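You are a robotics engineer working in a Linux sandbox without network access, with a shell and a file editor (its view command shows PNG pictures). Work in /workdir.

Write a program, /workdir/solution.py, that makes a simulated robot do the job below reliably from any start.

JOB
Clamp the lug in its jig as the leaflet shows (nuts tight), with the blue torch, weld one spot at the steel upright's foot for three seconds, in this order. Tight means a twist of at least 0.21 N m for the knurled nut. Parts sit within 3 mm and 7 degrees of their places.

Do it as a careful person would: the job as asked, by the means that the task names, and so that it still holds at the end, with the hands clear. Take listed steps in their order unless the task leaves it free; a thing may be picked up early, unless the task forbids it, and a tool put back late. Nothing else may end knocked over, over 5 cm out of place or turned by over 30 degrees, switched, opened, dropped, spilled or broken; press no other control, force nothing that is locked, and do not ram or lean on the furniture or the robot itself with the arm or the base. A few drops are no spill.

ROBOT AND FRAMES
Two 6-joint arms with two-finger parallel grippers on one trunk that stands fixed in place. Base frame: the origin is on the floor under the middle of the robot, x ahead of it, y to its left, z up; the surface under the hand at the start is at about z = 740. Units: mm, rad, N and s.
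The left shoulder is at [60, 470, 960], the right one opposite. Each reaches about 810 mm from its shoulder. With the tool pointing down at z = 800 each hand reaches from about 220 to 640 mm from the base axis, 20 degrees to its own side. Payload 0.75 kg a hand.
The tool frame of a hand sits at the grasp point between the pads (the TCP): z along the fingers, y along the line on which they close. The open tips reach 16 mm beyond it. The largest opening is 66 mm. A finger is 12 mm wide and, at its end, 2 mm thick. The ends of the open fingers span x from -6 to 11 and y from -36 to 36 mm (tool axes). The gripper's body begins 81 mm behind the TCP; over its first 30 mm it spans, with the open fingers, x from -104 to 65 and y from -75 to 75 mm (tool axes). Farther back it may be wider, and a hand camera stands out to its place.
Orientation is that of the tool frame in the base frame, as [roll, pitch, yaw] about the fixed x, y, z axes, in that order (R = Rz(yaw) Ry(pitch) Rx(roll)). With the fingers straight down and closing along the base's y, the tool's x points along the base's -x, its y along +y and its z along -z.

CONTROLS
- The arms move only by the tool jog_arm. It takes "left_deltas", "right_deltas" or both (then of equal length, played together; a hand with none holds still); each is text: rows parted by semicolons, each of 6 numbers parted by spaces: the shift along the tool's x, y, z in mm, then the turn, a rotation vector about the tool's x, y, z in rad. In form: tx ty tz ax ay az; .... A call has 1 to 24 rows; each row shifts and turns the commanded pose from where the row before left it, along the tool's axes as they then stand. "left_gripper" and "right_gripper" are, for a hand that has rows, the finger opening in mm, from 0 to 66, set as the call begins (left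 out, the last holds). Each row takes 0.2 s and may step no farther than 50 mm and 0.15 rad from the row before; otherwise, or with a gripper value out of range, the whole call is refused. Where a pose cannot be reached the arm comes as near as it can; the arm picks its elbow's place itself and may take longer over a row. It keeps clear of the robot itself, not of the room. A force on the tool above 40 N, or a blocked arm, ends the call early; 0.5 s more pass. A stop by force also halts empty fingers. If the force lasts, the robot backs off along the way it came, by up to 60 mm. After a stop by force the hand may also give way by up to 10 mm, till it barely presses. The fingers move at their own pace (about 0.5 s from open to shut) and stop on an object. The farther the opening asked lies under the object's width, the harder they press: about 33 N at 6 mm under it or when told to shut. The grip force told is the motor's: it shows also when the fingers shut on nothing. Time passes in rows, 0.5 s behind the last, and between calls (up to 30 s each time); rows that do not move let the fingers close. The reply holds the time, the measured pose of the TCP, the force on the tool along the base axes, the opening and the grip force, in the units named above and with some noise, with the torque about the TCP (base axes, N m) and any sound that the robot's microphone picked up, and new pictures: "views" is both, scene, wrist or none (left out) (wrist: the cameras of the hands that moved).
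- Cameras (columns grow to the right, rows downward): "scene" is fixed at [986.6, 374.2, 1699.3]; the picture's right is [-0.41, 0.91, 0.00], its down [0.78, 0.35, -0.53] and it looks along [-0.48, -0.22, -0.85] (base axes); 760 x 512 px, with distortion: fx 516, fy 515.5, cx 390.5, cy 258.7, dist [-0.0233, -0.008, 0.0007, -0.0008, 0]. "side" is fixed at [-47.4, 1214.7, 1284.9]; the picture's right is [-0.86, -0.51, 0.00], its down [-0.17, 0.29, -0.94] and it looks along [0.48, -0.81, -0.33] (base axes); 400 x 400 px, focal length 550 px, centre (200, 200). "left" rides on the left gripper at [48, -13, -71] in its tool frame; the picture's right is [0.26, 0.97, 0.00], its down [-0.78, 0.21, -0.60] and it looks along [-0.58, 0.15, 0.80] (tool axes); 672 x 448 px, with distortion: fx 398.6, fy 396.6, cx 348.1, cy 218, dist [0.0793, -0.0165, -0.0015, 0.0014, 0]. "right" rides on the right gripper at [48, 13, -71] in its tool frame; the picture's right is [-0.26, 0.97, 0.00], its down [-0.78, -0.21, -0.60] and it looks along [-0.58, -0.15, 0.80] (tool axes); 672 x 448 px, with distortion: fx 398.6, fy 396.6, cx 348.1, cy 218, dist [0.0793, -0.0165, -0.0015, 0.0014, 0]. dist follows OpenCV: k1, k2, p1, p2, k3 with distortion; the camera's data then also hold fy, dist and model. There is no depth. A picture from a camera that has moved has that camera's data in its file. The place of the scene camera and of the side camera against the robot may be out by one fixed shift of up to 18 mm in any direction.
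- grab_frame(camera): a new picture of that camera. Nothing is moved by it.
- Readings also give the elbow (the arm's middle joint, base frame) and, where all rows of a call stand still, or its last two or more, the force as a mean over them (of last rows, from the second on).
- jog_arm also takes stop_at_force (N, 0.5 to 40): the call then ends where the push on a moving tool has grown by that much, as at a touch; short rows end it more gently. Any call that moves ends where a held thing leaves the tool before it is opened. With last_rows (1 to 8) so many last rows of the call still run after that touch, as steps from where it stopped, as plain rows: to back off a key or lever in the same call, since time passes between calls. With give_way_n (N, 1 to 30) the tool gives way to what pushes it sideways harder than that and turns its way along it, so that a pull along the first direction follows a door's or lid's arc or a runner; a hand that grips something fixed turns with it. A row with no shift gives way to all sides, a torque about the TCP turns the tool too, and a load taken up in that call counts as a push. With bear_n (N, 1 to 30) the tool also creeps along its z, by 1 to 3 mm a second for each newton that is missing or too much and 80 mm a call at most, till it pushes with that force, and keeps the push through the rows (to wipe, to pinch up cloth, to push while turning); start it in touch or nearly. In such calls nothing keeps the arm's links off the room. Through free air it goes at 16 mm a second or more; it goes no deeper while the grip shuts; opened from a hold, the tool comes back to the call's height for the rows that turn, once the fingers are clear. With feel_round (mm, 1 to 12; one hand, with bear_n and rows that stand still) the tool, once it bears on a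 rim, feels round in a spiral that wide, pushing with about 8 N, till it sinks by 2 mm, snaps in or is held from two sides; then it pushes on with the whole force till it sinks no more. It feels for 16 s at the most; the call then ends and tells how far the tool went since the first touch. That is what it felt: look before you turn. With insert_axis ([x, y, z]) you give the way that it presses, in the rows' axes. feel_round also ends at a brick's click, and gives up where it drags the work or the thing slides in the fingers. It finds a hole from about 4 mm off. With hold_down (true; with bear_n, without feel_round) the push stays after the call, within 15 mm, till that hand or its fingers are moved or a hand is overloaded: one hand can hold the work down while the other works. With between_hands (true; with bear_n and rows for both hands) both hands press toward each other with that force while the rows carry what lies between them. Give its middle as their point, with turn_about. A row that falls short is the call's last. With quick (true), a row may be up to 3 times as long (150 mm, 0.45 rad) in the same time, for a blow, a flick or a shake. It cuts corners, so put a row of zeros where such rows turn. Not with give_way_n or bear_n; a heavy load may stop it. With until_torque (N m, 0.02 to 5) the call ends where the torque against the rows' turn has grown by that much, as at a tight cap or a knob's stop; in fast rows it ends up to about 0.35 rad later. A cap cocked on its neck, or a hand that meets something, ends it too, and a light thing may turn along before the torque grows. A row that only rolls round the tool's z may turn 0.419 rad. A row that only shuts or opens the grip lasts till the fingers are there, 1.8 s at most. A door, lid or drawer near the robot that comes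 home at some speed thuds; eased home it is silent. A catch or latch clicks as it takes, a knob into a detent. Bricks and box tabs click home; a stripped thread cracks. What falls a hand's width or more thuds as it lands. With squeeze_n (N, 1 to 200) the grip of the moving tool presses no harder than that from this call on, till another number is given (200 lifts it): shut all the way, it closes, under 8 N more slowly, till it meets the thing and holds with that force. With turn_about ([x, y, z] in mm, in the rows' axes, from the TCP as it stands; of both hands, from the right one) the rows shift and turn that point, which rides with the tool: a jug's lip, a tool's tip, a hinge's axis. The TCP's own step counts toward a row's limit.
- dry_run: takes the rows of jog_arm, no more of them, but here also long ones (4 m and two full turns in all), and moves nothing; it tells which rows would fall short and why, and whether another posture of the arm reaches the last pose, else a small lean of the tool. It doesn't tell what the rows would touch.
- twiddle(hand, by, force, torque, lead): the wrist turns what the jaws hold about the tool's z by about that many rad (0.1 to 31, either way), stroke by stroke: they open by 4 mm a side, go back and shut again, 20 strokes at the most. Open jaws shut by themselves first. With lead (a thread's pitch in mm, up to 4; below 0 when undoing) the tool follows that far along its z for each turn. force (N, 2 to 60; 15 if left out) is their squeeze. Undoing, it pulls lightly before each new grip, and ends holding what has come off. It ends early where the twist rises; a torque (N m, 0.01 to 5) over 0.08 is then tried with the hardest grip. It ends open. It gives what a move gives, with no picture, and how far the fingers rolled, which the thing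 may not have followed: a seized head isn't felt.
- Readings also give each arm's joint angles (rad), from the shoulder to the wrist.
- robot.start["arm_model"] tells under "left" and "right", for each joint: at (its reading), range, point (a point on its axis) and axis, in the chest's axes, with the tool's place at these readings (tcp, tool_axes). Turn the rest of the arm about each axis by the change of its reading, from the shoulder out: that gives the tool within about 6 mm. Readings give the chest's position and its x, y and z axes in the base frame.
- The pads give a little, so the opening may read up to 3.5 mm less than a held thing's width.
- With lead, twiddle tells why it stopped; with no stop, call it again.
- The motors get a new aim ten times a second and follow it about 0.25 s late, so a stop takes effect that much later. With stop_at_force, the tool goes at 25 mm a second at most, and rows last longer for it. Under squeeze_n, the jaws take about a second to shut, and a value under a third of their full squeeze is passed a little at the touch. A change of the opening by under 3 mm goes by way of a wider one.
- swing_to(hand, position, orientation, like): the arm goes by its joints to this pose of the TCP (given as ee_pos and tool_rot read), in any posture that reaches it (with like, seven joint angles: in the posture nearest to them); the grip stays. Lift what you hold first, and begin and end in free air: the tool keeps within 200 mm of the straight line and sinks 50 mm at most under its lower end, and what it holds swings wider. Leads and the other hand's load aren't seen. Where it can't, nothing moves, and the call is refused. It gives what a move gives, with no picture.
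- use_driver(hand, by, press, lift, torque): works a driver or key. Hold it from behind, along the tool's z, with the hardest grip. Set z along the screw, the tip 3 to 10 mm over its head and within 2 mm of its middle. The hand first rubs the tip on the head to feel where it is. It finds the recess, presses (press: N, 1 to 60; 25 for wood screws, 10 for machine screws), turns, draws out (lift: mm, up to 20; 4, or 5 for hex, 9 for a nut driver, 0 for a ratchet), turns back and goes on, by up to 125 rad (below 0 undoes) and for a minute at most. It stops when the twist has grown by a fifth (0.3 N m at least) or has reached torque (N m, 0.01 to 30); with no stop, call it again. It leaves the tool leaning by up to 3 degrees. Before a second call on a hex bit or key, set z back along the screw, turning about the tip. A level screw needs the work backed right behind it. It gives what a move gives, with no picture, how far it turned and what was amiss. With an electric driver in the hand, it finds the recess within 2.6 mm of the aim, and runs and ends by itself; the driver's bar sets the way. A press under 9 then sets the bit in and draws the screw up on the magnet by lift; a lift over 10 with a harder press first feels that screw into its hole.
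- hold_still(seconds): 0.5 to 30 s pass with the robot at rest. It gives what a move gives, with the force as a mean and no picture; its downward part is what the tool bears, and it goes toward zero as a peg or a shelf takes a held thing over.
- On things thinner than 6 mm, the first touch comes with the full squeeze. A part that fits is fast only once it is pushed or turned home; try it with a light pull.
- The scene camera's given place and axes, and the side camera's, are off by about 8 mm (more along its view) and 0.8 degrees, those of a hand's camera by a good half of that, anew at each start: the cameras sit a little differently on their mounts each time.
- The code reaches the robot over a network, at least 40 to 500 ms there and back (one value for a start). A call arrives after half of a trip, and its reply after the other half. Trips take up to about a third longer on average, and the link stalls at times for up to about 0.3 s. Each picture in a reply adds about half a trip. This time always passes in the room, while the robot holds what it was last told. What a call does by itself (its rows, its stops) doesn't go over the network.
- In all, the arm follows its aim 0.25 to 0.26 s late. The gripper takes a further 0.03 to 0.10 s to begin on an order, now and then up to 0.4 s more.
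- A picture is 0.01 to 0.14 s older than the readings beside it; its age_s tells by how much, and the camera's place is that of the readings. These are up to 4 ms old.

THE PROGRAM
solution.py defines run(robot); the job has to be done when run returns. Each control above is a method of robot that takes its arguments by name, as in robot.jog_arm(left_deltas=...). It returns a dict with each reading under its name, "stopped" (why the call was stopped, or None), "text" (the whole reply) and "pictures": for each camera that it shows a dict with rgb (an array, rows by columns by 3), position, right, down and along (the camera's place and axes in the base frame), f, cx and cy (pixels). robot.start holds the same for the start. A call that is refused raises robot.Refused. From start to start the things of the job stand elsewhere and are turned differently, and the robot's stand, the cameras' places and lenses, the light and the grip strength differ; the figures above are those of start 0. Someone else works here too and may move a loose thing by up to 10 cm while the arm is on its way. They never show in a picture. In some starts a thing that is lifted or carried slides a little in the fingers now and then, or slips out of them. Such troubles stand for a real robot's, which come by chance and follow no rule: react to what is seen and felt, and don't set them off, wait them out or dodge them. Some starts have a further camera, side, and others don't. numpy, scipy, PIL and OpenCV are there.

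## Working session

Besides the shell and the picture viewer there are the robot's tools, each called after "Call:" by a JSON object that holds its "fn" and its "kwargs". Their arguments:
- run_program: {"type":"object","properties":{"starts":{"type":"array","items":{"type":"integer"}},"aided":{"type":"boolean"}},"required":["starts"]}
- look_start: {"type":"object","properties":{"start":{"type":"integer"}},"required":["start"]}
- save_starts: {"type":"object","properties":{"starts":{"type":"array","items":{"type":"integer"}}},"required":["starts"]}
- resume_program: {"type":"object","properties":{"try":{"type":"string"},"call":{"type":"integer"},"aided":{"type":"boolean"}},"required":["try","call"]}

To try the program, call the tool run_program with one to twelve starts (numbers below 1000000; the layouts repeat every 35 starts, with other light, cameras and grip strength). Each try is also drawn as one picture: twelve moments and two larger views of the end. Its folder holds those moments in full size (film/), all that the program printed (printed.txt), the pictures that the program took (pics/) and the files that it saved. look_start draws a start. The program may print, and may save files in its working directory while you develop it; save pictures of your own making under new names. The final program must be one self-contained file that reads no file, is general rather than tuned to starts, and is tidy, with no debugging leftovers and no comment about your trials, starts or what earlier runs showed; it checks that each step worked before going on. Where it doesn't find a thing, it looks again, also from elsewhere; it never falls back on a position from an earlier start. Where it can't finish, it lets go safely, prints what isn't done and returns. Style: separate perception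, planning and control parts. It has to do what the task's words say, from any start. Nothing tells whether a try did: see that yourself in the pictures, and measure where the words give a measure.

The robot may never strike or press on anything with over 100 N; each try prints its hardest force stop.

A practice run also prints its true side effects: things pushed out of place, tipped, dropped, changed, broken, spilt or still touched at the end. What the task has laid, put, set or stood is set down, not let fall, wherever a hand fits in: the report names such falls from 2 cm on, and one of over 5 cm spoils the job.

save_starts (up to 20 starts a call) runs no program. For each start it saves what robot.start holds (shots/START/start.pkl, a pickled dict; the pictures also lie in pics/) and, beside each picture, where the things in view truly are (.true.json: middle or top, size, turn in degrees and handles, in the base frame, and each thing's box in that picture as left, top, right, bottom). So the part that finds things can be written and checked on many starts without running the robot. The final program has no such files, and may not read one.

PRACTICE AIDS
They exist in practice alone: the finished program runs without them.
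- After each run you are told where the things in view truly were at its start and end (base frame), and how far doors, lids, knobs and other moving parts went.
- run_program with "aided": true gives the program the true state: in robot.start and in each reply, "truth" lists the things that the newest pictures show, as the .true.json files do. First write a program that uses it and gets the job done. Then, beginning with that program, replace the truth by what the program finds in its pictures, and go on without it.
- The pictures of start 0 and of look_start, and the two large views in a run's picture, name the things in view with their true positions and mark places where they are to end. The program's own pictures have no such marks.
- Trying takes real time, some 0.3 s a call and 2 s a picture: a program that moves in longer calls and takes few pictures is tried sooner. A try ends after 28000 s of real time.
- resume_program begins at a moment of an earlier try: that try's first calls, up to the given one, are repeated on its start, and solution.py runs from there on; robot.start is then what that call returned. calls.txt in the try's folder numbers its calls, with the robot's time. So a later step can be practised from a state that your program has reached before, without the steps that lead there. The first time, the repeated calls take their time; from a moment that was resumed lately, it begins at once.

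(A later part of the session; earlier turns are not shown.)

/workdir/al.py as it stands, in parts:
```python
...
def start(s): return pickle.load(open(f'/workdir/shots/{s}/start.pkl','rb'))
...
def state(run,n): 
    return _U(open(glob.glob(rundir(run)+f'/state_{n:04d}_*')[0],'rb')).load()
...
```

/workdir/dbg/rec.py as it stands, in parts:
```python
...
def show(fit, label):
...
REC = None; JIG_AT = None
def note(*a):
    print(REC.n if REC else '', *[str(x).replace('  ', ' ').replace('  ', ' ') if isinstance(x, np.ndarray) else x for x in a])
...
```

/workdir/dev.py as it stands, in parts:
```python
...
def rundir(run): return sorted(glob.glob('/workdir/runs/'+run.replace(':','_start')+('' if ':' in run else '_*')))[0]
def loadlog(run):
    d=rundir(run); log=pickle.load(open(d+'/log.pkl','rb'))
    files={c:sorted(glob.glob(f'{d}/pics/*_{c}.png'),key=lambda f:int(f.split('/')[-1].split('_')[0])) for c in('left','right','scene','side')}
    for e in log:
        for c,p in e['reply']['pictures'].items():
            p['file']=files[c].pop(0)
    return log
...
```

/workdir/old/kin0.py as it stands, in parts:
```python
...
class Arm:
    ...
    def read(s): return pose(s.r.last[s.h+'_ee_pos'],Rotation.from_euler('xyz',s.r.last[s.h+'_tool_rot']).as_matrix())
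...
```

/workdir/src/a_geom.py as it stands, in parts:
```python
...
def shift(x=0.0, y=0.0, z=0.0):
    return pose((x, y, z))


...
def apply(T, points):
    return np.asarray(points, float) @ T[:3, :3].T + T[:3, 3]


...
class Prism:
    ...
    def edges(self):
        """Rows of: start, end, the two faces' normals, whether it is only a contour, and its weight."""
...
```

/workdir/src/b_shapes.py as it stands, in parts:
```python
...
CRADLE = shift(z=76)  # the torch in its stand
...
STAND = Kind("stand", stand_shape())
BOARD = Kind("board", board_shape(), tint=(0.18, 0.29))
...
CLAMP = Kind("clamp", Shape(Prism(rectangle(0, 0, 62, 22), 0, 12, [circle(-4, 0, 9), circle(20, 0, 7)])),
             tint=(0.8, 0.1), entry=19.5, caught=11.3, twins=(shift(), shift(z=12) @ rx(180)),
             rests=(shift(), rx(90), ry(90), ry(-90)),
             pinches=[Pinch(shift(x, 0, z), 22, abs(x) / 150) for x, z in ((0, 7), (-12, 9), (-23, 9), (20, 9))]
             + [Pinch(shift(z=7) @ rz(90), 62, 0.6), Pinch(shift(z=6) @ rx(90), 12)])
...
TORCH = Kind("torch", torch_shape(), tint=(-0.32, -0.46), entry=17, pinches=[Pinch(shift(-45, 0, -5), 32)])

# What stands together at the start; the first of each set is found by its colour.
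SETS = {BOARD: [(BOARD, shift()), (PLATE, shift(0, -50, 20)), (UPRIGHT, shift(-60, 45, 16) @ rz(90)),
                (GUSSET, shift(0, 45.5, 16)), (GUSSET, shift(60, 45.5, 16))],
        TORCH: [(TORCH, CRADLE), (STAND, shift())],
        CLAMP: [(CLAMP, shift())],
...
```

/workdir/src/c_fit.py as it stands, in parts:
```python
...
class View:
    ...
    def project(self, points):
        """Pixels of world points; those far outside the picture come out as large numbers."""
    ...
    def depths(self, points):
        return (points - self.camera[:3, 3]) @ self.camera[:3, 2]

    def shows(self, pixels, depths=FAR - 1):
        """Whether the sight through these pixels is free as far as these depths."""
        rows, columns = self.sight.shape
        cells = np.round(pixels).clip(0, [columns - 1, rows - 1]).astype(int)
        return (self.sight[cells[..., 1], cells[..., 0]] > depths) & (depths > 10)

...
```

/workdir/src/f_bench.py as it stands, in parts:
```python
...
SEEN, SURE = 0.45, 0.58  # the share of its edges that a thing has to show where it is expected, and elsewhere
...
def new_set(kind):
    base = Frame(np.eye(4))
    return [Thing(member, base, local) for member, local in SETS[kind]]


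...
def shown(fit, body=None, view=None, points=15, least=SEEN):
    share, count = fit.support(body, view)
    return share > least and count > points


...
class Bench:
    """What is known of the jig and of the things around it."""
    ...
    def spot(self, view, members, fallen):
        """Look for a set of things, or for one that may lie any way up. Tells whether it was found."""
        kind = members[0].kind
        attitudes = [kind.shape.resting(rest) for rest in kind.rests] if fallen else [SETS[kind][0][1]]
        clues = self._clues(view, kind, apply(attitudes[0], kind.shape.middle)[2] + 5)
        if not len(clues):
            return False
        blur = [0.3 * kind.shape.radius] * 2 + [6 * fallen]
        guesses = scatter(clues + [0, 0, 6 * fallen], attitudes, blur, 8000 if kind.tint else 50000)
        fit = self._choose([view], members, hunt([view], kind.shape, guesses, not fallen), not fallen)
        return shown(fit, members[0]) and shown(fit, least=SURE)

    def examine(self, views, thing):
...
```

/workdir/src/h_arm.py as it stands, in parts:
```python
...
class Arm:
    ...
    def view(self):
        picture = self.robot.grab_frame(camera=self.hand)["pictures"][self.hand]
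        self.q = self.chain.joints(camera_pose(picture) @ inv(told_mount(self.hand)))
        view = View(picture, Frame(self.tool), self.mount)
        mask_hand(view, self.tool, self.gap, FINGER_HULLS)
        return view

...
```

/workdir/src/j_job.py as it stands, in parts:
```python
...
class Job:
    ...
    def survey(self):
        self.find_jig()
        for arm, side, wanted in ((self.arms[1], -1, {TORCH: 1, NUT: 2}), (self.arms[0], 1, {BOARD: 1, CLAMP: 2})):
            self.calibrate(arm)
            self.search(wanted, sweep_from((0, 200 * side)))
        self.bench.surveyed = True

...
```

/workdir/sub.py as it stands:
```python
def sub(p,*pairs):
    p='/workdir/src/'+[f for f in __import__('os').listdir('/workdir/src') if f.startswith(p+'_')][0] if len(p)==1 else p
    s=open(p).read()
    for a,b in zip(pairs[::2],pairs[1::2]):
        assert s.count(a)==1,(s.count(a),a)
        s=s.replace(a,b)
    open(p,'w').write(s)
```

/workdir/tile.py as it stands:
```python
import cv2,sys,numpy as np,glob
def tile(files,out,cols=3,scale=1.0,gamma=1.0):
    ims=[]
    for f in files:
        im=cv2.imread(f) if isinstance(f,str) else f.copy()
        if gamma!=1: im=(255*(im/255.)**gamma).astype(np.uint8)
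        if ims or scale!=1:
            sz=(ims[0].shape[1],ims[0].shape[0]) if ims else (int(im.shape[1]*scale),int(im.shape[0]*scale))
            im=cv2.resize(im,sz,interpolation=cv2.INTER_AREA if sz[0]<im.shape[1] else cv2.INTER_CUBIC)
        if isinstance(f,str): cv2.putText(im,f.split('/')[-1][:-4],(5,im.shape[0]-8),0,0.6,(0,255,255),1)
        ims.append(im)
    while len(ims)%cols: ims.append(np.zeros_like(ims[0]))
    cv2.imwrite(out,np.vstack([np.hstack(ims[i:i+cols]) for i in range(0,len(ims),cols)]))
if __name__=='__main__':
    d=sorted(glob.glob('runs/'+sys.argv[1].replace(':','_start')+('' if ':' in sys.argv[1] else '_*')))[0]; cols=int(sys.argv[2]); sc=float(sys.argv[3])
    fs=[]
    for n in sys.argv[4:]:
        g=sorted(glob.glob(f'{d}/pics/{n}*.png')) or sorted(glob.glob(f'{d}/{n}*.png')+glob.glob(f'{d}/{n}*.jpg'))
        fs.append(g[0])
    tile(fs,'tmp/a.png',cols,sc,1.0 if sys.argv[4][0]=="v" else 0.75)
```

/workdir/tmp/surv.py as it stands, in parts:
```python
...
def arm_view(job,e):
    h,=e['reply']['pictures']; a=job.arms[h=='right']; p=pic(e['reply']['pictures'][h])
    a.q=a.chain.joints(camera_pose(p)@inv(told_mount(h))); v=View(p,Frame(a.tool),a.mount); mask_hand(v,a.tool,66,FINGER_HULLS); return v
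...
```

```bash
cd /workdir; cat src/j_job.py
```

```text
# ======================================================================================
# Control: the job
# ======================================================================================

HARD = 200  # a squeeze that leaves the grip its whole strength
TIGHT = 0.25  # N m, with a margin over the 0.21 that the nuts need
FRICTION = 0.15  # N m that the joints' friction commonly adds to a twist's reading
WELD_SECONDS = 3.3  # with a margin for a gripper that begins late


class Job:
    def __init__(self, robot):
        self.arms = [Arm(robot, "left"), Arm(robot, "right")]
        self.bench = Bench()
        self.planner = Planner(self.bench, self.arms)

    def other(self, arm):
        return self.arms[arm is self.arms[0]]

    def travel(self, arm, posture, **options):
        arm.swing(*self.planner.route(arm, posture), **options)

    def rest(self, arm):
        if np.abs(arm.wanted - rest_posture(arm))[:5].max() > 0.05:
            self.travel(arm, rest_posture(arm))

    def views(self, *arms):
        views = {arm: arm.view() for arm in arms}
        for arm, view in views.items():
            other = self.other(arm)
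            if apart(arm.tool, other.tool)[0] < 350:
                mask_hand(view, other.tool, other.gap, HAND_HULLS)
        return views

    # ---- Looking around

    def find_jig(self):
        """Put the world's origin under the jig."""
        for point, arm in itertools.product([(20, -20, 0), (20, -160, 0), (20, 120, 0), (120, 0, 0)], self.arms[::-1]):
            posture = self.planner.overlook(arm, np.array(point), 370)
            if posture is not None:
                self.rest(self.other(arm))
                self.travel(arm, posture, opening=OPEN)
                tool = self.bench.find_jig(arm.view())
                if tool is not None:
                    offset = (arm.tool - tool)[:3, 3] * [1, 1, 0]
                    for each in self.arms:
                        each.calibration.origin += offset
                    return
        raise Trouble("the jig was not found")

    def calibrate(self, arm):
        self.rest(self.other(arm))
        for _ in range(10):
            self.travel(arm, self.planner.lesson(arm), opening=OPEN)
            self.bench.watch(self.views(arm), [self.bench.jig])
            if len(arm.calibration.sightings) == 5:
                note("terms", np.degrees(arm.calibration.terms[:8]), arm.calibration.terms[8:], arm.mount[:3, 3])  #DBG
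                return
        raise Trouble(f"the {arm.hand} camera does not make out the jig")

    def search(self, wanted, points):
        """Look down on points, one after the other, till as many things of each kind are known as wanted."""
        def missing(kind):
            return sum(thing.kind is kind for thing in self.bench.things) < wanted[kind]
        for distance, (x, y) in itertools.product((330, 260), points):
            arm = self.arms[bool(y < 0)]
            posture = self.planner.overlook(arm, np.array([x, y, 0]), distance)
            if posture is not None:
                self.rest(self.other(arm))
                self.travel(arm, posture, opening=OPEN)
                view = arm.view()
                for kind in wanted:
                    while missing(kind) and self.bench.spot(view, kind):
                        pass
                if not any(map(missing, wanted)):
                    return
        raise Trouble("not found: " + ", ".join(kind.name for kind in wanted if missing(kind)))

    def survey(self):
        self.find_jig()
        for arm, side, wanted in ((self.arms[1], -1, {TORCH: 1, NUT: 2}), (self.arms[0], 1, {BOARD: 1, CLAMP: 2})):
            self.calibrate(arm)
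            self.search(wanted, sweep_from((0, 200 * side)))
        self.bench.surveyed = True

    def find_again(self, thing):
        """Forget a thing, with what stood with it, and look for it around its last place."""
        kind = self.bench.set_of(thing)[0].kind
        if kind not in SETS:
            raise Trouble(f"the {thing.kind.name} is lost")
        count = sum(other.kind is kind for other in self.bench.things)
        self.bench.things = self.bench.besides(*self.bench.set_of(thing))
        self.search({kind: count}, [thing.place[:2, 3]] + sweep_from(thing.place[:2, 3]))

    # ---- Taking and setting down

    def take(self, move):
        arm, thing, kind = move.arm, move.thing, move.thing.kind
        self.rest(self.other(arm))
        self.travel(arm, within_reach(arm, shift(z=30) @ backed(thing.place @ move.grasp, 70)), opening=OPEN)
        if not self.bench.locate(arm.view(), thing, 12):
            raise Lost(thing)
        arm.glide(backed(thing.place @ move.grasp, 35))
        if not self.bench.locate(arm.view(), thing, 4):
            raise Lost(thing)
        tool = thing.place @ move.grasp
        arm.glide(backed(tool, 22), pace=4, opening=opening_for(kind) if move.square else OPEN)
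        arm.glide(backed(tool, 3), pace=3)
        arm.settle(tool, 0.8)
        hold = inv(arm.tool) @ thing.place
        arm.grip(0, squeeze_n=HARD)
        note("gripped", arm.gap, deg(mismatch(tool, arm.tool)))  #DBG
        if arm.gap < kind.width - 4 or move.square and arm.gap > kind.width + 2:
            self.let_go(arm)
            raise Trouble(f"the fingers missed the {kind.name}")
        arm.held, arm.hold, arm.held_gap = thing, shift(y=-apply(hold @ move.grasp, PAD)[1]) @ hold, arm.gap
        arm.glide(shift(z=kind.entry + 16) @ tool, pace=3, free=False)

    @staticmethod
    def let_go(arm):
        arm.held = None
        arm.grip(arm.gap + 14)
        arm.glide(backed(arm.tool, 35), pace=5, free=False)
        arm.grip(OPEN, rows=1)

    def sight(self, arms, anchors, learn=True):
        """Look at what the first arm holds. Gives the tool's pose on it, as that arm has to be told it here."""
        arm, thing = arms[0], arms[0].held
        fit = self.bench.watch(self.views(*arms), anchors, learn=learn)
        if not shown(fit, thing):
            raise Trouble(f"the {thing.kind.name} does not show in the fingers")
        seen = pose(thing.place[:3, 3], (arm.tool @ arm.hold)[:3, :3])
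        return inv(seen) @ arm.tool

    def bring(self, move, above):
        """Carry what the arm holds to above its goal, and get the other arm to look on. Gives the arms that look."""
        arm, helper, kind = move.arm, self.other(move.arm), move.thing.kind
        tool = move.goal @ inv(arm.hold)
        self.travel(arm, within_reach(arm, shift(z=above + 45) @ tool))
        arm.glide(shift(z=above) @ tool, pace=8)
        if move.final:
            posture = self.planner.viewpoint(helper, arm, [tool, arm.tool, backed(tool, 35)], OPEN,
                                             Thing(kind, Frame(shift(z=kind.entry) @ move.goal)), tool[:3, 1])
            if posture is not None:
                self.travel(helper, posture, opening=OPEN)
                return [arm, helper]
        return [arm]

    def sink(self, arms, anchors, goal, entry, depth):
        """Steer the held thing down by sight till it is at `depth` or gets no farther. Gives its offset then."""
        arm, waits, pressed, expected = arms[0], 0, 0.0, np.inf
        for _ in range(14):
            self.sight(arms, anchors, learn=False)
            offset = (inv(goal) @ arm.held.place)[:3, 3]
            sideways, height = -(goal[:3, :3] @ offset)[:2].clip(-3, 3), offset[2]
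            pressed = max(0.0, pressed + height - expected) if height < entry + 1.5 else 0.0
            note("      SINK", six(inv(goal) @ arm.held.place), "pressed %.1f" % pressed, waits)  #DBG
            if height < depth + 0.6 or pressed > 5:
                break
            if height > entry + 4:
                down = height - entry - 2.5
            elif height > entry + 0.5 and np.linalg.norm(sideways) > (0.55 if entry else 3) and waits < 3:
                down, waits = 0.0, waits + 1
            else:
                down = min(4.5 if height > entry - 2 else 7, height - depth + 1.5, 7.5 - pressed)
            arm.steer(0.8 * sideways, down)
            expected = height - down
        return offset

    def lower(self, arms, anchors, goal, entry=0.0, caught=2.5, depth=0.0):
        """Bring the held thing down onto its goal, which meets it at the height `entry` and guides it from `caught` on."""
        arm = arms[0]
        for aim in np.vstack([np.zeros((2, 2)), circle(0, 0, 1.2, 4)]):
            for height in (entry + 14, entry + 8):
                arm.glide(shift(z=height) @ goal @ self.sight(arms, anchors), pace=3)
            x, y, z = self.sink(arms, anchors, goal @ shift(*aim), entry, depth)
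            if z < caught and np.hypot(x, y) < (1.9 if entry else 8):
                return
            arm.glide(shift(z=entry + 26 - z) @ arm.tool, pace=3, free=False)
        raise Trouble(f"the {arm.held.kind.name} does not go down onto its place")

    def set_down(self, move):
        """Put the held thing on its goal and let go. Tells whether it rests there."""
        arm, thing, kind = move.arm, move.thing, move.thing.kind
        entry = kind.entry * move.final
        arms = self.bring(move, entry + 25)
        if not move.square:
            arm.glide(move.goal @ inv(arm.hold), pace=2, free=False)
            self.let_go(arm)
            raise Lost(thing)
        try:
            self.lower(arms, self.bench.fixed, move.goal, *[entry, kind.caught, 6.0 * (kind is NUT)] * move.final)
            place = thing.place
            if kind is NUT and move.final:
                self.rest(self.other(arm))
                self.start_thread(arm, pose(place[:3, 3]))
                arms = [arm]
            self.let_go(arm)
            thing.rest_at(pose(np.r_[place[:2, 3], place[2, 3] if kind is NUT else move.goal[2, 3]], move.goal[:3, :3]))
            if not move.final:
                if not self.bench.locate(arm.view(), thing, 5):
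                    raise Lost(thing)
                return False
            if not shown(self.bench.watch(self.views(*arms), self.bench.fixed, thing), thing):
                raise Lost(thing)
        finally:
            self.rest(self.other(arm))
        miss = to_step(inv(move.goal) @ thing.place)
        seated = np.all(np.abs(miss) < spread([2, 2, 7.5 if kind is NUT else 1.5], 4))
        note("SET", kind.name, seated, deg(miss))  #DBG
        thing.rest_at(move.goal @ shift(*miss[:2].clip(-0.3, 0.3), miss[2] * (kind is NUT)) if seated else thing.place)
        return seated

    def install(self, kind, seat):
        """Seat a part of this kind, in several attempts if need be."""
        for attempt in range(8):
            try:
                move = self.planner.next_move(self.bench.loose(kind), seat, 0.4 + 0.2 * attempt)
                note("MOVE", kind.name, move.arm.hand, "final" if move.final else six(move.goal), round(move.score, 2), describe(move.goal @ move.grasp))  #DBG
                self.take(move)
                if self.set_down(move):
                    if kind is NUT:
                        checkpoint("on_stud", self)  #DBG
                        self.screw_down(move.thing, seat)
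                    self.bench.fixed.append(move.thing)
                    return
            except Lost as lost:
                note("LOST", lost)  #DBG
                self.find_again(lost.thing)
        raise Trouble(f"the {kind.name} could not be seated")

    # ---- The nuts

    def start_thread(self, arm, axis):
        """Turn a nut that has just been put on its stud as far as the hand gets."""
        tools = np.array([axis @ shift(z=-1.5) @ rz(-degrees) @ inv(axis) @ arm.tool for degrees in range(0, 121, 6)])
        good = (arm.calibration.margin(tools) > 0) & (clearance(tools, opening_for(NUT), self.bench.besides(arm.held)) > 1)
        count = np.argmin(np.r_[True, good[1:], False])
        arm.follow([arm.calibration.joints(tool) for tool in tools[:count]], free=False)
        note("started", 6 * count, arm.gap, arm.force, arm.moment)  #DBG

    def nut_height(self, arm, nut):
        x, y, _ = nut.place[:3, 3]
        if not shown(self.bench.watch(self.views(arm), self.bench.fixed, nut), nut):
            raise Lost(nut)
        nut.rest_at(shift(x, y, nut.place[2, 3]))
        return nut.place[2, 3]

    @staticmethod
    def stroke(arm, nut, grasps, **options):
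        """Take the hand round the nut's axis. Gives the twist (N m) that the arm reads about it at the end."""
        postures = [arm.calibration.joints(nut.place @ grasp) for grasp in grasps]
        arm.follow(postures[:1] * 2 + postures, **options)
        return (arm.moment + np.cross(arm.force, arm.tool[:3, :3] @ PAD) / 1000)[2]

    def screw_down(self, nut, seat):
        """Turn a nut, stroke by stroke, till it is down on its clamp and has stood the twist several times."""
        nut.rest_at(shift(*seat[:2, 3], nut.place[2, 3]))
        arm, grasps = self.planner.strokes(nut)
        note("STROKES", arm.hand, len(grasps), describe(grasps[0]), describe(grasps[-1]))  #DBG
        self.rest(self.other(arm))
        self.travel(arm, within_reach(arm, shift(z=45) @ nut.place @ grasps[0]), opening=opening_for(NUT))
        arm.glide(shift(z=22) @ nut.place @ grasps[0], pace=6)
        self.nut_height(arm, nut)
        arm.glide(nut.place @ grasps[0], pace=3)
        idle, firm = [], 0
        for _ in range(600 // len(grasps)):
            arm.settle(nut.place @ grasps[0], 1.5)
            left = self.nut_height(arm, nut) - seat[2, 3]
            twist = self.stroke(arm, nut, grasps, free=False, opening=0, squeeze_n=15 if left > 4 else HARD)
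            note("stroke left %.2f twist %.2f gap %.1f" % (left, twist, arm.gap), arm.force, "err", deg(mismatch(nut.place @ grasps[-1], arm.tool)), versus(nut))  #DBG
            if left > 1:
                idle.append(twist)
            else:
                firm += twist - np.median(idle or [FRICTION]) > TIGHT
            if firm == 4:
                break
            self.stroke(arm, nut, grasps[::-1], opening=opening_for(NUT))
        self.let_go(arm)
        if firm < 2:
            raise Trouble("the nut does not get tight")

    # ---- The weld

    def aim(self, arms, goal):
        """Bring the torch to its pose at the corner."""
        arm = arms[0]
        for height in (10, 3, 0, 0, 0):
            grasp = self.sight(arms, self.bench.fixed)
            note("nozzle", apply(arm.held.place, NOZZLE[:3, 3]) - CORNER)  #DBG
            if apart(arm.held.place @ NOZZLE, goal @ NOZZLE)[0] < 2:
                break
            arm.glide(shift(z=height) @ goal @ grasp, pace=2)

    def squeeze_trigger(self, arm):
        """Hold the trigger down for the weld's time. The fingers shut and open equally late after their orders."""
        arm.grip(50, rows=1)
        before = arm.time
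        arm.grip(50, rows=1)
        began, overhead = arm.time, min(arm.time - before - ROW, 1.2)
        try:
            arm.grip(0, rows=2, squeeze_n=HARD)
            down = "click" in arm.heard or TORCH.width - 3 < arm.gap < TORCH.width + 3.5
            note("trigger", arm.time - began, arm.gap, arm.heard)  #DBG
            if down:
                arm.grip(0, rows=max(1, round((began + WELD_SECONDS - arm.time - overhead) / ROW)))
            note("held", arm.time - began)  #DBG
        finally:
            arm.grip(OPEN, rows=1)
        return down

    def weld(self):
        torch, = self.bench.loose(TORCH)
        stand, = self.bench.loose(STAND)
        move, squeeze = self.planner.weld(torch)
        arm, other = move.arm, self.other(move.arm)
        note("WELD", round(move.score, 2), six(move.goal), (move.goal @ NOZZLE)[:3, 2])  #DBG
        self.take(move)
        self.bring(move, 25)
        self.travel(other, within_reach(other, backed(move.goal @ squeeze, 110)), opening=OPEN)
        self.aim([arm, other], move.goal)
        for distance in (45, 0):
            other.glide(backed(torch.place @ squeeze, distance), pace=6)
            self.sight([arm, other], self.bench.fixed)
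        other.settle(torch.place @ squeeze, 1)
        note("nozzle", apply(arm.held.place, NOZZLE[:3, 3]) - CORNER)  #DBG
        checkpoint("aimed", self)  #DBG
        self.squeeze_trigger(other)
        self.sight([arm, other], self.bench.fixed)
        note("nozzle", apply(arm.held.place, NOZZLE[:3, 3]) - CORNER)  #DBG
        other.glide(backed(other.tool, 70))
        other.swing(within_reach(other, backed(other.tool, 40)))
        self.rest(other)
        arm.glide(shift(0, -20, 40) @ arm.tool)
        back = Move(0, arm, torch, move.grasp, stand.place @ CRADLE, False)
        self.lower(self.bring(back, 45), [stand], back.goal)
        self.let_go(arm)
        self.rest(arm)
```

```bash
cd /workdir; cat dbg/rec.py al.py tmp/surv.py exp/main.py build.py sub.py; cat tmp/plan.py
```

```text
import sys, pickle, time, base64, zlib, traceback
np.set_printoptions(precision=2, suppress=True, linewidth=170)
class Rec:
    def __init__(s, robot, n0=0):
        s.r = robot; s.log = []; s.start = robot.start; s.Refused = robot.Refused; s.n = n0; s.wait = 0; s.pics = 0; s.t0 = time.time(); s.add('start', {}, robot.start)
        global REC; REC = s
    def add(s, n, k, r):
        r = dict(r); r['pictures'] = {c: {a: b for a, b in p.items() if a != 'rgb'} for c, p in r.get('pictures', {}).items()}
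        s.pics += len(r['pictures'])
        s.log.append(dict(name=n, args=k, reply=r, n=s.n))
    def __getattr__(s, n):
        def f(**k):
            t = time.time(); r = getattr(s.r, n)(**k); s.wait += time.time() - t; s.n += 1; s.add(n, k, r); s.last = r
            return r
        return f
    def save(s):
        pickle.dump(s.log, open('log.pkl', 'wb'))
        print(f'calls {s.n} pics {s.pics} wait {s.wait:.0f} total {time.time()-s.t0:.0f}')
class _P(pickle.Pickler):
    def persistent_id(s, o):
        if isinstance(o, Rec): return 'REC'
        if isinstance(o, (Shape, type)):
            for k, v in globals().items():
                if v is o and (isinstance(o, Shape) or o.__module__ == Shape.__module__): return k
class _U(pickle.Unpickler):
    def persistent_load(s, k): return globals().get(k)
def checkpoint(name, state):
    _P(open(f'state_{REC.n:04d}_{name}.pkl', 'wb')).dump(state); print(f'== checkpoint {name} call {REC.n} t={time.time()-REC.t0:.0f}')
def restore(blob):
    import io
    return _U(io.BytesIO(zlib.decompress(base64.b64decode(blob)))).load()
def six(T):
    s = to_step(T); return np.r_[s[:3], np.degrees(s[3:])]
def deg(s): return np.r_[s[:3], np.degrees(s[3:])]
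def show(fit, label):
    for i, view in enumerate(fit.views):
        im = (255 * (view.rgb[:, :, ::-1] / 255.) ** 0.75).astype(np.uint8).copy()
        for t in fit.traces:
            if t.view is not view or not len(t.local): continue
            for p, f in zip(view.project(apply(t.body.frame.world, t.local)), t.match(1.0)[1]):
                x, y = int(round(p[0])), int(round(p[1]))
                if 0 <= x < im.shape[1] and 0 <= y < im.shape[0]: im[y, x] = (0, 255, 0) if f > 0.5 else (255, 0, 255)
        cv2.imwrite(f'v{REC.n:04d}{"abc"[i]}_{label}.png', im)
def truth(name):
    for e in REC.log[::-1]:
        out = [(t['centre'], t.get('yaw'), t.get('tilt')) for t in e['reply'].get('truth', []) if name in t['name']]
        if out: return out
REC = None; JIG_AT = None
def note(*a):
    print(REC.n if REC else '', *[str(x).replace('  ', ' ').replace('  ', ' ') if isinstance(x, np.ndarray) else x for x in a])
def describe(T):
    return 'head %.0f lean %.0f camz %.1f' % (bearing(T[:3, 2]) if T[2, 2] > -.999 else bearing(-T[:3, 0]), np.degrees(np.arccos(np.clip(-T[2, 2], -1, 1))), T[2, 0])
def versus(thing):
    if not REC: return ''
    tr = [t for e in REC.log[-2:] for t in e['reply'].get('truth', []) if t['name'].endswith(thing.kind.name)]
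    if not tr or JIG_AT is None: return ''
    t = min(tr, key=lambda t: np.linalg.norm(np.array(t['centre']) - JIG_AT - thing.place[:3, 3]))
    return 'TRUE %s %s %s' % (np.array(t['centre']) - JIG_AT, t.get('yaw'), t.get('tilt'))
from dev import *
from viz import *
from tile import tile
import time
for _f in sorted(glob.glob('/workdir/src/[a-z]_*.py'))+['/workdir/dbg/rec.py']: exec(compile(open(_f).read(),_f,'exec'))
def pic(p):
    p=dict(p); p['rgb']=cv2.imread(p['file'])[:,:,::-1]; return p
def start(s): return pickle.load(open(f'/workdir/shots/{s}/start.pkl','rb'))
def things(s):
    out={}
    for f in sorted(glob.glob(f'/workdir/shots/{s}/pics/*.true.json')):
        for t in json.load(open(f))['things']: out[t['name'],tuple(t['centre'])]=t
    return list(out.values())
_s=start(0); CAL={h:Calibration(Chain(_s['arm_model'][h],_s['chest position'])) for h in('left','right')}
def state(run,n): 
    return _U(open(glob.glob(rundir(run)+f'/state_{n:04d}_*')[0],'rb')).load()
exec('def adjust'+open('/workdir/ba.py').read().split('def adjust')[1])

class FakeArm:
    def __init__(s,h,origin):
        s.hand=h; s.chain=CAL[h].chain; s.calibration=Calibration(s.chain); s.calibration.origin=np.array(origin,float); s.mount=told_mount(h); s.wanted=np.zeros(6); s.q=s.wanted=rest_posture(s); s.held=None; s.gap=66
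def fake(n):
    th=things(n); to=[t for t in th if t['name']=='blue torch'][0]; J=np.array([to['centre'][0]-20,round(to['centre'][1],-1)+280,740]); b=Bench()
    for t in th:
        k={'slotted plate':BOARD,'strap clamp':CLAMP,'knurled nut':NUT,'blue torch':TORCH}.get(t['name'])
        if k:
            T=shift(*(np.array(t['centre'])-J)[:2])@rz(t['yaw'])@{BOARD:shift(0,50),TORCH:rz(180)}.get(k,np.eye(4)); f=Frame(T); b.things+=[Thing(m,f,l) for m,l in SETS[k]]
    return b,Planner(b,[FakeArm(h,J) for h in('left','right')]),J
from al import *
import os
def arm_view(job,e):
    h,=e['reply']['pictures']; a=job.arms[h=='right']; p=pic(e['reply']['pictures'][h])
    a.q=a.chain.joints(camera_pose(p)@inv(told_mount(h))); v=View(p,Frame(a.tool),a.mount); mask_hand(v,a.tool,66,FINGER_HULLS); return v
if __name__=='__main__' and os.environ.get('R'):
  show=lambda *a:0; note=lambda *a:0
  for run in os.environ['R'].split():
    L=loadlog(run); n=int(glob.glob(rundir(run)+'/state_*survey.pkl')[0][-15:-11]); job=state(run,n); J=job.jig_at
    tr=things(int(run.split(':')[1])%35); out=[]; t0=time.time(); k=0
    for e in L[1:n+1]:
        if e['name']!='grab_frame' or glob.glob(rundir(run)+'/v%04da_watch*'%e['n']): continue
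        v=arm_view(job,e); b=Bench(); k+=1
        if k==1: T0=v.frame.world; T=b.find_jig(v); out.append('jig %s'%(T is not None and '%.1f'%apart(T,T0)[0])); continue
        for kind,name in((TORCH,'blue torch'),(NUT,'knurled nut'),(BOARD,'slotted plate'),(CLAMP,'strap clamp')):
            while b.spot(v,m:=new_set(kind),False) and len(b.things)<14:
                b.things+=m; th=m[kind is BOARD]; t=min([t for t in tr if t['name']==name],key=lambda t:np.linalg.norm((t['centre']-J-th.place[:3,3])[:2]))
                out.append('%s %.0f/%.0f'%(kind.name,np.linalg.norm((t['centre']-J-th.place[:3,3])[:2]),0 if kind is NUT else wrap(bearing(th.place[:3,0])-t['yaw']+180*(kind is TORCH))))
        out.append('|')
    print(run,*out,'%.0fs'%(time.time()-t0),flush=True)
def run(robot):
    global JIG_AT
    r=Rec(robot,N0)
    try:
        if STATE: job=restore(STATE); JIG_AT=job.jig_at
        else:
            job=Job(r); to=[t for t in r.start.get('truth',[]) if t['name']=='blue torch']
            JIG_AT=job.jig_at=np.array([round((to[0]['centre'][0]-465)/50)*50+445,round(to[0]['centre'][1],-1)+280,740]) if to else None
            job.survey(); checkpoint('survey',job)
        for kind,seat in LEAFLET[len(job.bench.fixed)-1:STOP]:
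            job.install(kind,seat); checkpoint(kind.name,job)
        if STOP>8: job.weld()
    except Exception: traceback.print_exc(file=sys.stdout)
    finally: r.save(); print('\n'*1500+' '*600)
"""python3 build.py [exp/file.py] [run:start call]  -> solution.py (debug);  python3 build.py final"""
import sys,glob,base64,zlib,re
import os
a=sys.argv[1:]
src=''.join(open(f).read() for f in sorted(glob.glob('src/[a-z]_*.py')))
if a[:1]==['final']:
    src=''.join(l for l in src.splitlines(True) if '#DBG' not in l)
    src=re.sub(r'\n{4,}','\n\n\n',src).rstrip()+'\n'
else:
    src+=open('dbg/rec.py').read(); blob=None; n=0
    if len(a)>1:
        n=int(a[2]); f=glob.glob('runs/'+a[1].replace(':','_start')+f'*/state_{n:04d}_*.pkl')[0]; print(f)
        blob=base64.b64encode(zlib.compress(open(f,'rb').read())).decode()
    src+=f'STATE={blob!r}\nN0={n}\nSTOP={os.environ.get("STOP",9)}\n'+(open('exp/lib.py').read() if a[0].startswith('exp/e') else '')+open(a[0]).read()
compile(src,'solution.py','exec'); open('solution.py','w').write(src); print(len(src.splitlines()),'lines')
def sub(p,*pairs):
    p='/workdir/src/'+[f for f in __import__('os').listdir('/workdir/src') if f.startswith(p+'_')][0] if len(p)==1 else p
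    s=open(p).read()
    for a,b in zip(pairs[::2],pairs[1::2]):
        assert s.count(a)==1,(s.count(a),a)
        s=s.replace(a,b)
    open(p,'w').write(s)
from al import *
import os
for n in eval(os.environ.get('N','range(35)')):
    b,P,J=fake(n); t0=time.time(); out=[]
    for kind,seat in LEAFLET:
        try:
            for att in range(4):
                m=P.next_move(b.loose(kind),seat,.4+.2*att); T=m.goal@m.grasp; h=''
                if m.final:
                    m.arm.held=m.thing; h='' if P.viewpoint(P.arms[m.arm is P.arms[0]],m.arm,[T,shift(z=kind.entry+25)@T,backed(T,35)],66,Thing(kind,Frame(shift(z=kind.entry)@m.goal)),T[:3,1]) is not None else '?'; m.arm.held=None
                out.append('%s%s%.0f%s:%.2f%s%s'%(kind.name[0],m.arm.hand[0].upper(),np.degrees(np.arccos(np.clip(-T[2,2],-1,1))),'f' if T[2,0]>0 else '',m.score,h,' ' if m.final else ">" if m.square else "~")); m.thing.rest_at(m.goal)
                if m.final: b.fixed.append(m.thing); break
            if kind is NUT: a,g=P.strokes(m.thing); out.append('(%s%.0f/%d) '%(a.hand[0].upper(),np.degrees(np.arccos(np.clip(-g[0][2,2],-1,1))),6*len(g)-6))
        except Trouble as e: out.append('FAIL-'+kind.name+' ')
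        except IndexError: out.append('none ')
    try: m,s=P.weld(b.loose(TORCH)[0]); out.append('w%.2f'%m.score)
    except Trouble: out.append('FAIL-weld')
    print(n,J[:2],''.join(out),'%.0fs'%(time.time()-t0),flush=True)
```

```bash
cd /workdir; python3 - <<'E'
from sub import sub
sub('dbg/rec.py',"def show(fit, label):\n","def show(fit, label):\n    if not REC: return\n","def note(*a):\n","QUIET = [0]\ndef note(*a):\n    if QUIET[0]: return\n")
sub('tmp/surv.py',"show=lambda *a:0; note=lambda *a:0","QUIET[0]=1")
E
(R="017:17 017:3 017:2 017:0 017:14" OMP_NUM_THREADS=1 python3 - < tmp/surv.py > tmp/o1 2>&1 &  R="017:10 016:4 016:12 015:9" OMP_NUM_THREADS=1 python3 - < tmp/surv.py > tmp/o2 2>&1; wait); cat tmp/o1 tmp/o2
```

```text
017:17 jig 3.1 torch 1/-1 nut 2/0 | | nut 2/0 | torch 1/0 nut 1/0 | nut 1/0 nut 1/0 | board 2/-1 clamp 1/0 clamp 1/0 | 13s
017:3 jig 1.9 torch 0/-0 nut 1/0 nut 1/0 | board 1/-0 clamp 1/-1 | board 1/-0 | board 70/-90 | board 2/-1 clamp 2/-1 | board 2/-0 clamp 2/-1 clamp 3/-0 | 16s
017:2 jig 2.9 torch 0/0 nut 1/0 | | | nut 1/0 nut 1/0 | clamp 1/-0 | board 3/0 clamp 1/0 | 9s
017:0 jig 0.8 torch 1/-0 nut 1/0 | nut 2/0 | board 1/-0 clamp 2/-1 | | board 3/-0 | board 1/-0 clamp 26/-90 | board 2/-0 clamp 2/-1 clamp 2/0 | 14s
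017:14 jig 14.2 torch 2/-0 nut 2/0 nut 2/0 | board 1/-0 clamp 1/0 clamp 2/-0 | 6s
017:10 jig 1.7 torch 84/180 nut 1/0 | nut 1/0 nut 2/0 | board 2/-0 clamp 2/0 | board 4/-0 | | board 4/-0 | board 7/-0 clamp 2/0 clamp 2/-0 | board 5/-0 clamp 3/0 clamp 3/-0 | 19s
016:4 jig 1.6 torch 0/-0 nut 1/0 nut 0/0 | board 2/0 clamp 1/0 clamp 1/1 | 7s
016:12 jig 13.4 torch 1/-0 nut 1/0 | nut 3/0 | board 1/0 clamp 2/0 | board 1/0 | board 1/0 | board 1/0 clamp 2/0 clamp 2/0 | 14s
Traceback (most recent call last):
  File "<stdin>", line 9, in <module>
IndexError: list index out of range
```

```bash
cd /workdir; cat > tmp/x.py <<'E'
exec(open('tmp/surv.py').read())
import al
class R: n=0; log=[]
al.REC=R
os.makedirs('tmp/v',exist_ok=True)
for run,k,kind in (('017:3',4,BOARD),('017:0',6,CLAMP),('017:10',1,TORCH)):
    L=loadlog(run); n=int(glob.glob(rundir(run)+'/state_*survey.pkl')[0][-15:-11]); job=state(run,n)
    es=[e for e in L[1:n+1] if e['name']=='grab_frame' and not glob.glob(rundir(run)+'/v%04da_watch*'%e['n'])]
    v=arm_view(job,es[k]); print(run)
    os.chdir('tmp/v')
    for i in range(3):
        b=Bench(); R.n+=1
        while b.spot(v,m:=new_set(kind),False): b.things+=m; R.n+=1
    os.chdir('/workdir')
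E
rm -rf tmp/v; python3 - < tmp/x.py; ls tmp/v
```

```text
017:3
1 choose board [ 46.92 414.45 0.38 -0.22 -0.03 -172.22] ['0.57 268'] [-1.1 -0.8 2. 2.8 -3.3 -4.1 -4.8 0.7 -3.8 -5.6] 
2 choose board [ 47.3 410.89 0.2 -0.07 -0.12 -82.3 ] ['0.79 287'] [ 0.9 2.4 6.7 -0.8 -3.9 -1.6 -1.1 -3.9 -4.2 -0.5] 
4 choose board [ 46.93 414.43 0.36 -0.22 -0.04 -172.22] ['0.57 268'] [ 1.3 1.7 0.5 2.8 -2.5 -1. 0.3 -3.5 -3.4 -5.1] 
017:0
5 choose clamp [ 78.86 194.9 -0.11 -0.04 -0.02 27.23] ['0.92 19'] [ 2.3 1.2 1.6 0.2 1.1 -0.2 0.3 0.5 0.8 0.2] 
7 choose clamp [ 78.94 194.71 -0.16 0.03 -0.05 -153.15] ['0.92 19'] [ 2.3 2.3 2.3 0.6 0.7 0.6 0.8 -0.2 -1.4 -0.2] 
9 choose clamp [ 78.98 194.58 -0.19 0.03 -0.05 -153.44] ['0.92 19'] [ 2.3 2.3 2.3 1.2 0.5 1.3 0.4 0.1 0.8 -1.5] 
017:10
11 choose torch [ 21.3 -280.2 75.8 -0.05 -0.29 90.11] ['0.70 405'] [ 6.1 3.5 -1.8 -2.8 -3.2 -3. 0. -2.1 -2.6 0.3] 
13 choose torch [ 21.29 -280.18 75.82 -0.05 -0.29 90.11] ['0.70 405'] [ 6.1 -2.1 -1.3 -2.3 -3.8 -2.2 -1.8 -1.4 -3.7 -0.2] 
15 choose torch [ 21.36 -280.34 75.61 -0.04 -0.28 90.08] ['0.70 403'] [ 6. 3.5 -2.1 -2.1 -2.1 -3.1 -3. 0.6 -2.2 -0.1] 
v0001a_board.png
v0002a_board.png
v0004a_board.png
v0005a_clamp.png
v0007a_clamp.png
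v0009a_clamp.png
v0011a_torch.png
v0013a_torch.png
v0015a_torch.png
```

```bash
cd /workdir; python3 - <<'E'
import cv2,numpy as np
a=[cv2.imread('tmp/v/'+f) for f in ('v0002a_board.png','v0005a_clamp.png')]
cv2.imwrite('tmp/a.png',np.hstack(a))
E
```

```text
(no output)
```

View /workdir/tmp/a.png

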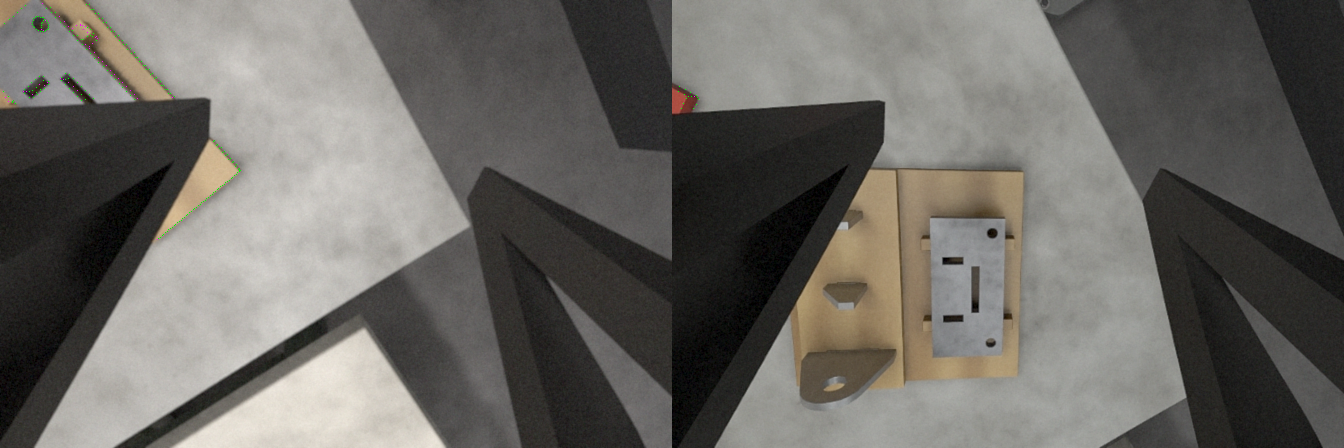

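```bash
cd /workdir; python3 - <<'E'
from sub import sub
sub('b',"TORCH: [(TORCH, CRADLE), (STAND, shift())],","TORCH: [(TORCH, shift(45) @ CRADLE), (STAND, shift(45))],",
 "# What stands together at the start; the first of each set is found by its colour.","# What stands together at the start. The first of each set is found by its colour, which lies around the set's origin.")
sub('f',"blur = [0.3 * kind.shape.radius] * 2 + [6 * fallen]","blur = [min(25, 0.3 * kind.shape.radius)] * 2 + [6 * fallen]",
 "        return shown(fit, members[0]) and shown(fit, least=SURE)\n",
 "        points = apply(members[0].place, kind.shape.edges[:, :3])\n        in_sight = view.shows(view.project(points), view.depths(points)).mean()\n        return in_sight > 0.55 and shown(fit, members[0]) and shown(fit, least=SURE)\n",
 "8000 if kind.tint else 50000","12000 if kind.tint else 50000")
E
(R="017:17 017:3 017:2 017:0" OMP_NUM_THREADS=1 python3 - < tmp/surv.py > tmp/o1 2>&1 &  R="017:14 017:10 016:4 016:12" OMP_NUM_THREADS=1 python3 - < tmp/surv.py > tmp/o2 2>&1; wait); cat tmp/o1 tmp/o2
```

```text
017:17 jig 3.1 torch 1/-1 nut 2/0 | | nut 2/0 | torch 1/0 nut 1/0 | nut 1/0 nut 1/0 | board 2/-1 clamp 1/0 clamp 1/0 | 14s
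017:3 jig 1.9 torch 0/-0 nut 1/0 nut 1/0 | board 1/-0 clamp 1/-1 | board 1/-0 | | board 2/-1 | board 2/-0 clamp 2/-1 clamp 3/-0 | 16s
017:2 jig 2.9 torch 1/0 nut 1/0 | | | nut 1/0 nut 1/0 | clamp 1/-0 | board 3/0 | 11s
017:0 jig 0.8 torch 1/-0 nut 1/0 | nut 2/0 | board 1/-0 | board 3/-0 | | board 1/-0 | board 2/-0 clamp 2/-1 clamp 2/0 | 16s
017:14 jig 14.2 torch 2/-0 nut 3/0 nut 2/0 | board 1/-0 clamp 1/0 | 7s
017:10 jig 1.7 torch 2/0 nut 1/0 | nut 1/0 nut 2/0 | board 2/-0 clamp 2/0 | board 4/-0 | | board 4/-0 | board 7/-0 clamp 2/0 clamp 2/-0 | clamp 3/0 clamp 3/-0 | 19s
016:4 jig 1.6 torch 0/-0 nut 1/0 nut 0/0 | board 2/0 clamp 1/0 | 7s
016:12 jig 14.7 torch 1/-0 nut 1/0 | nut 3/0 | board 1/0 clamp 2/0 | board 1/0 | | board 1/0 | 16s
```

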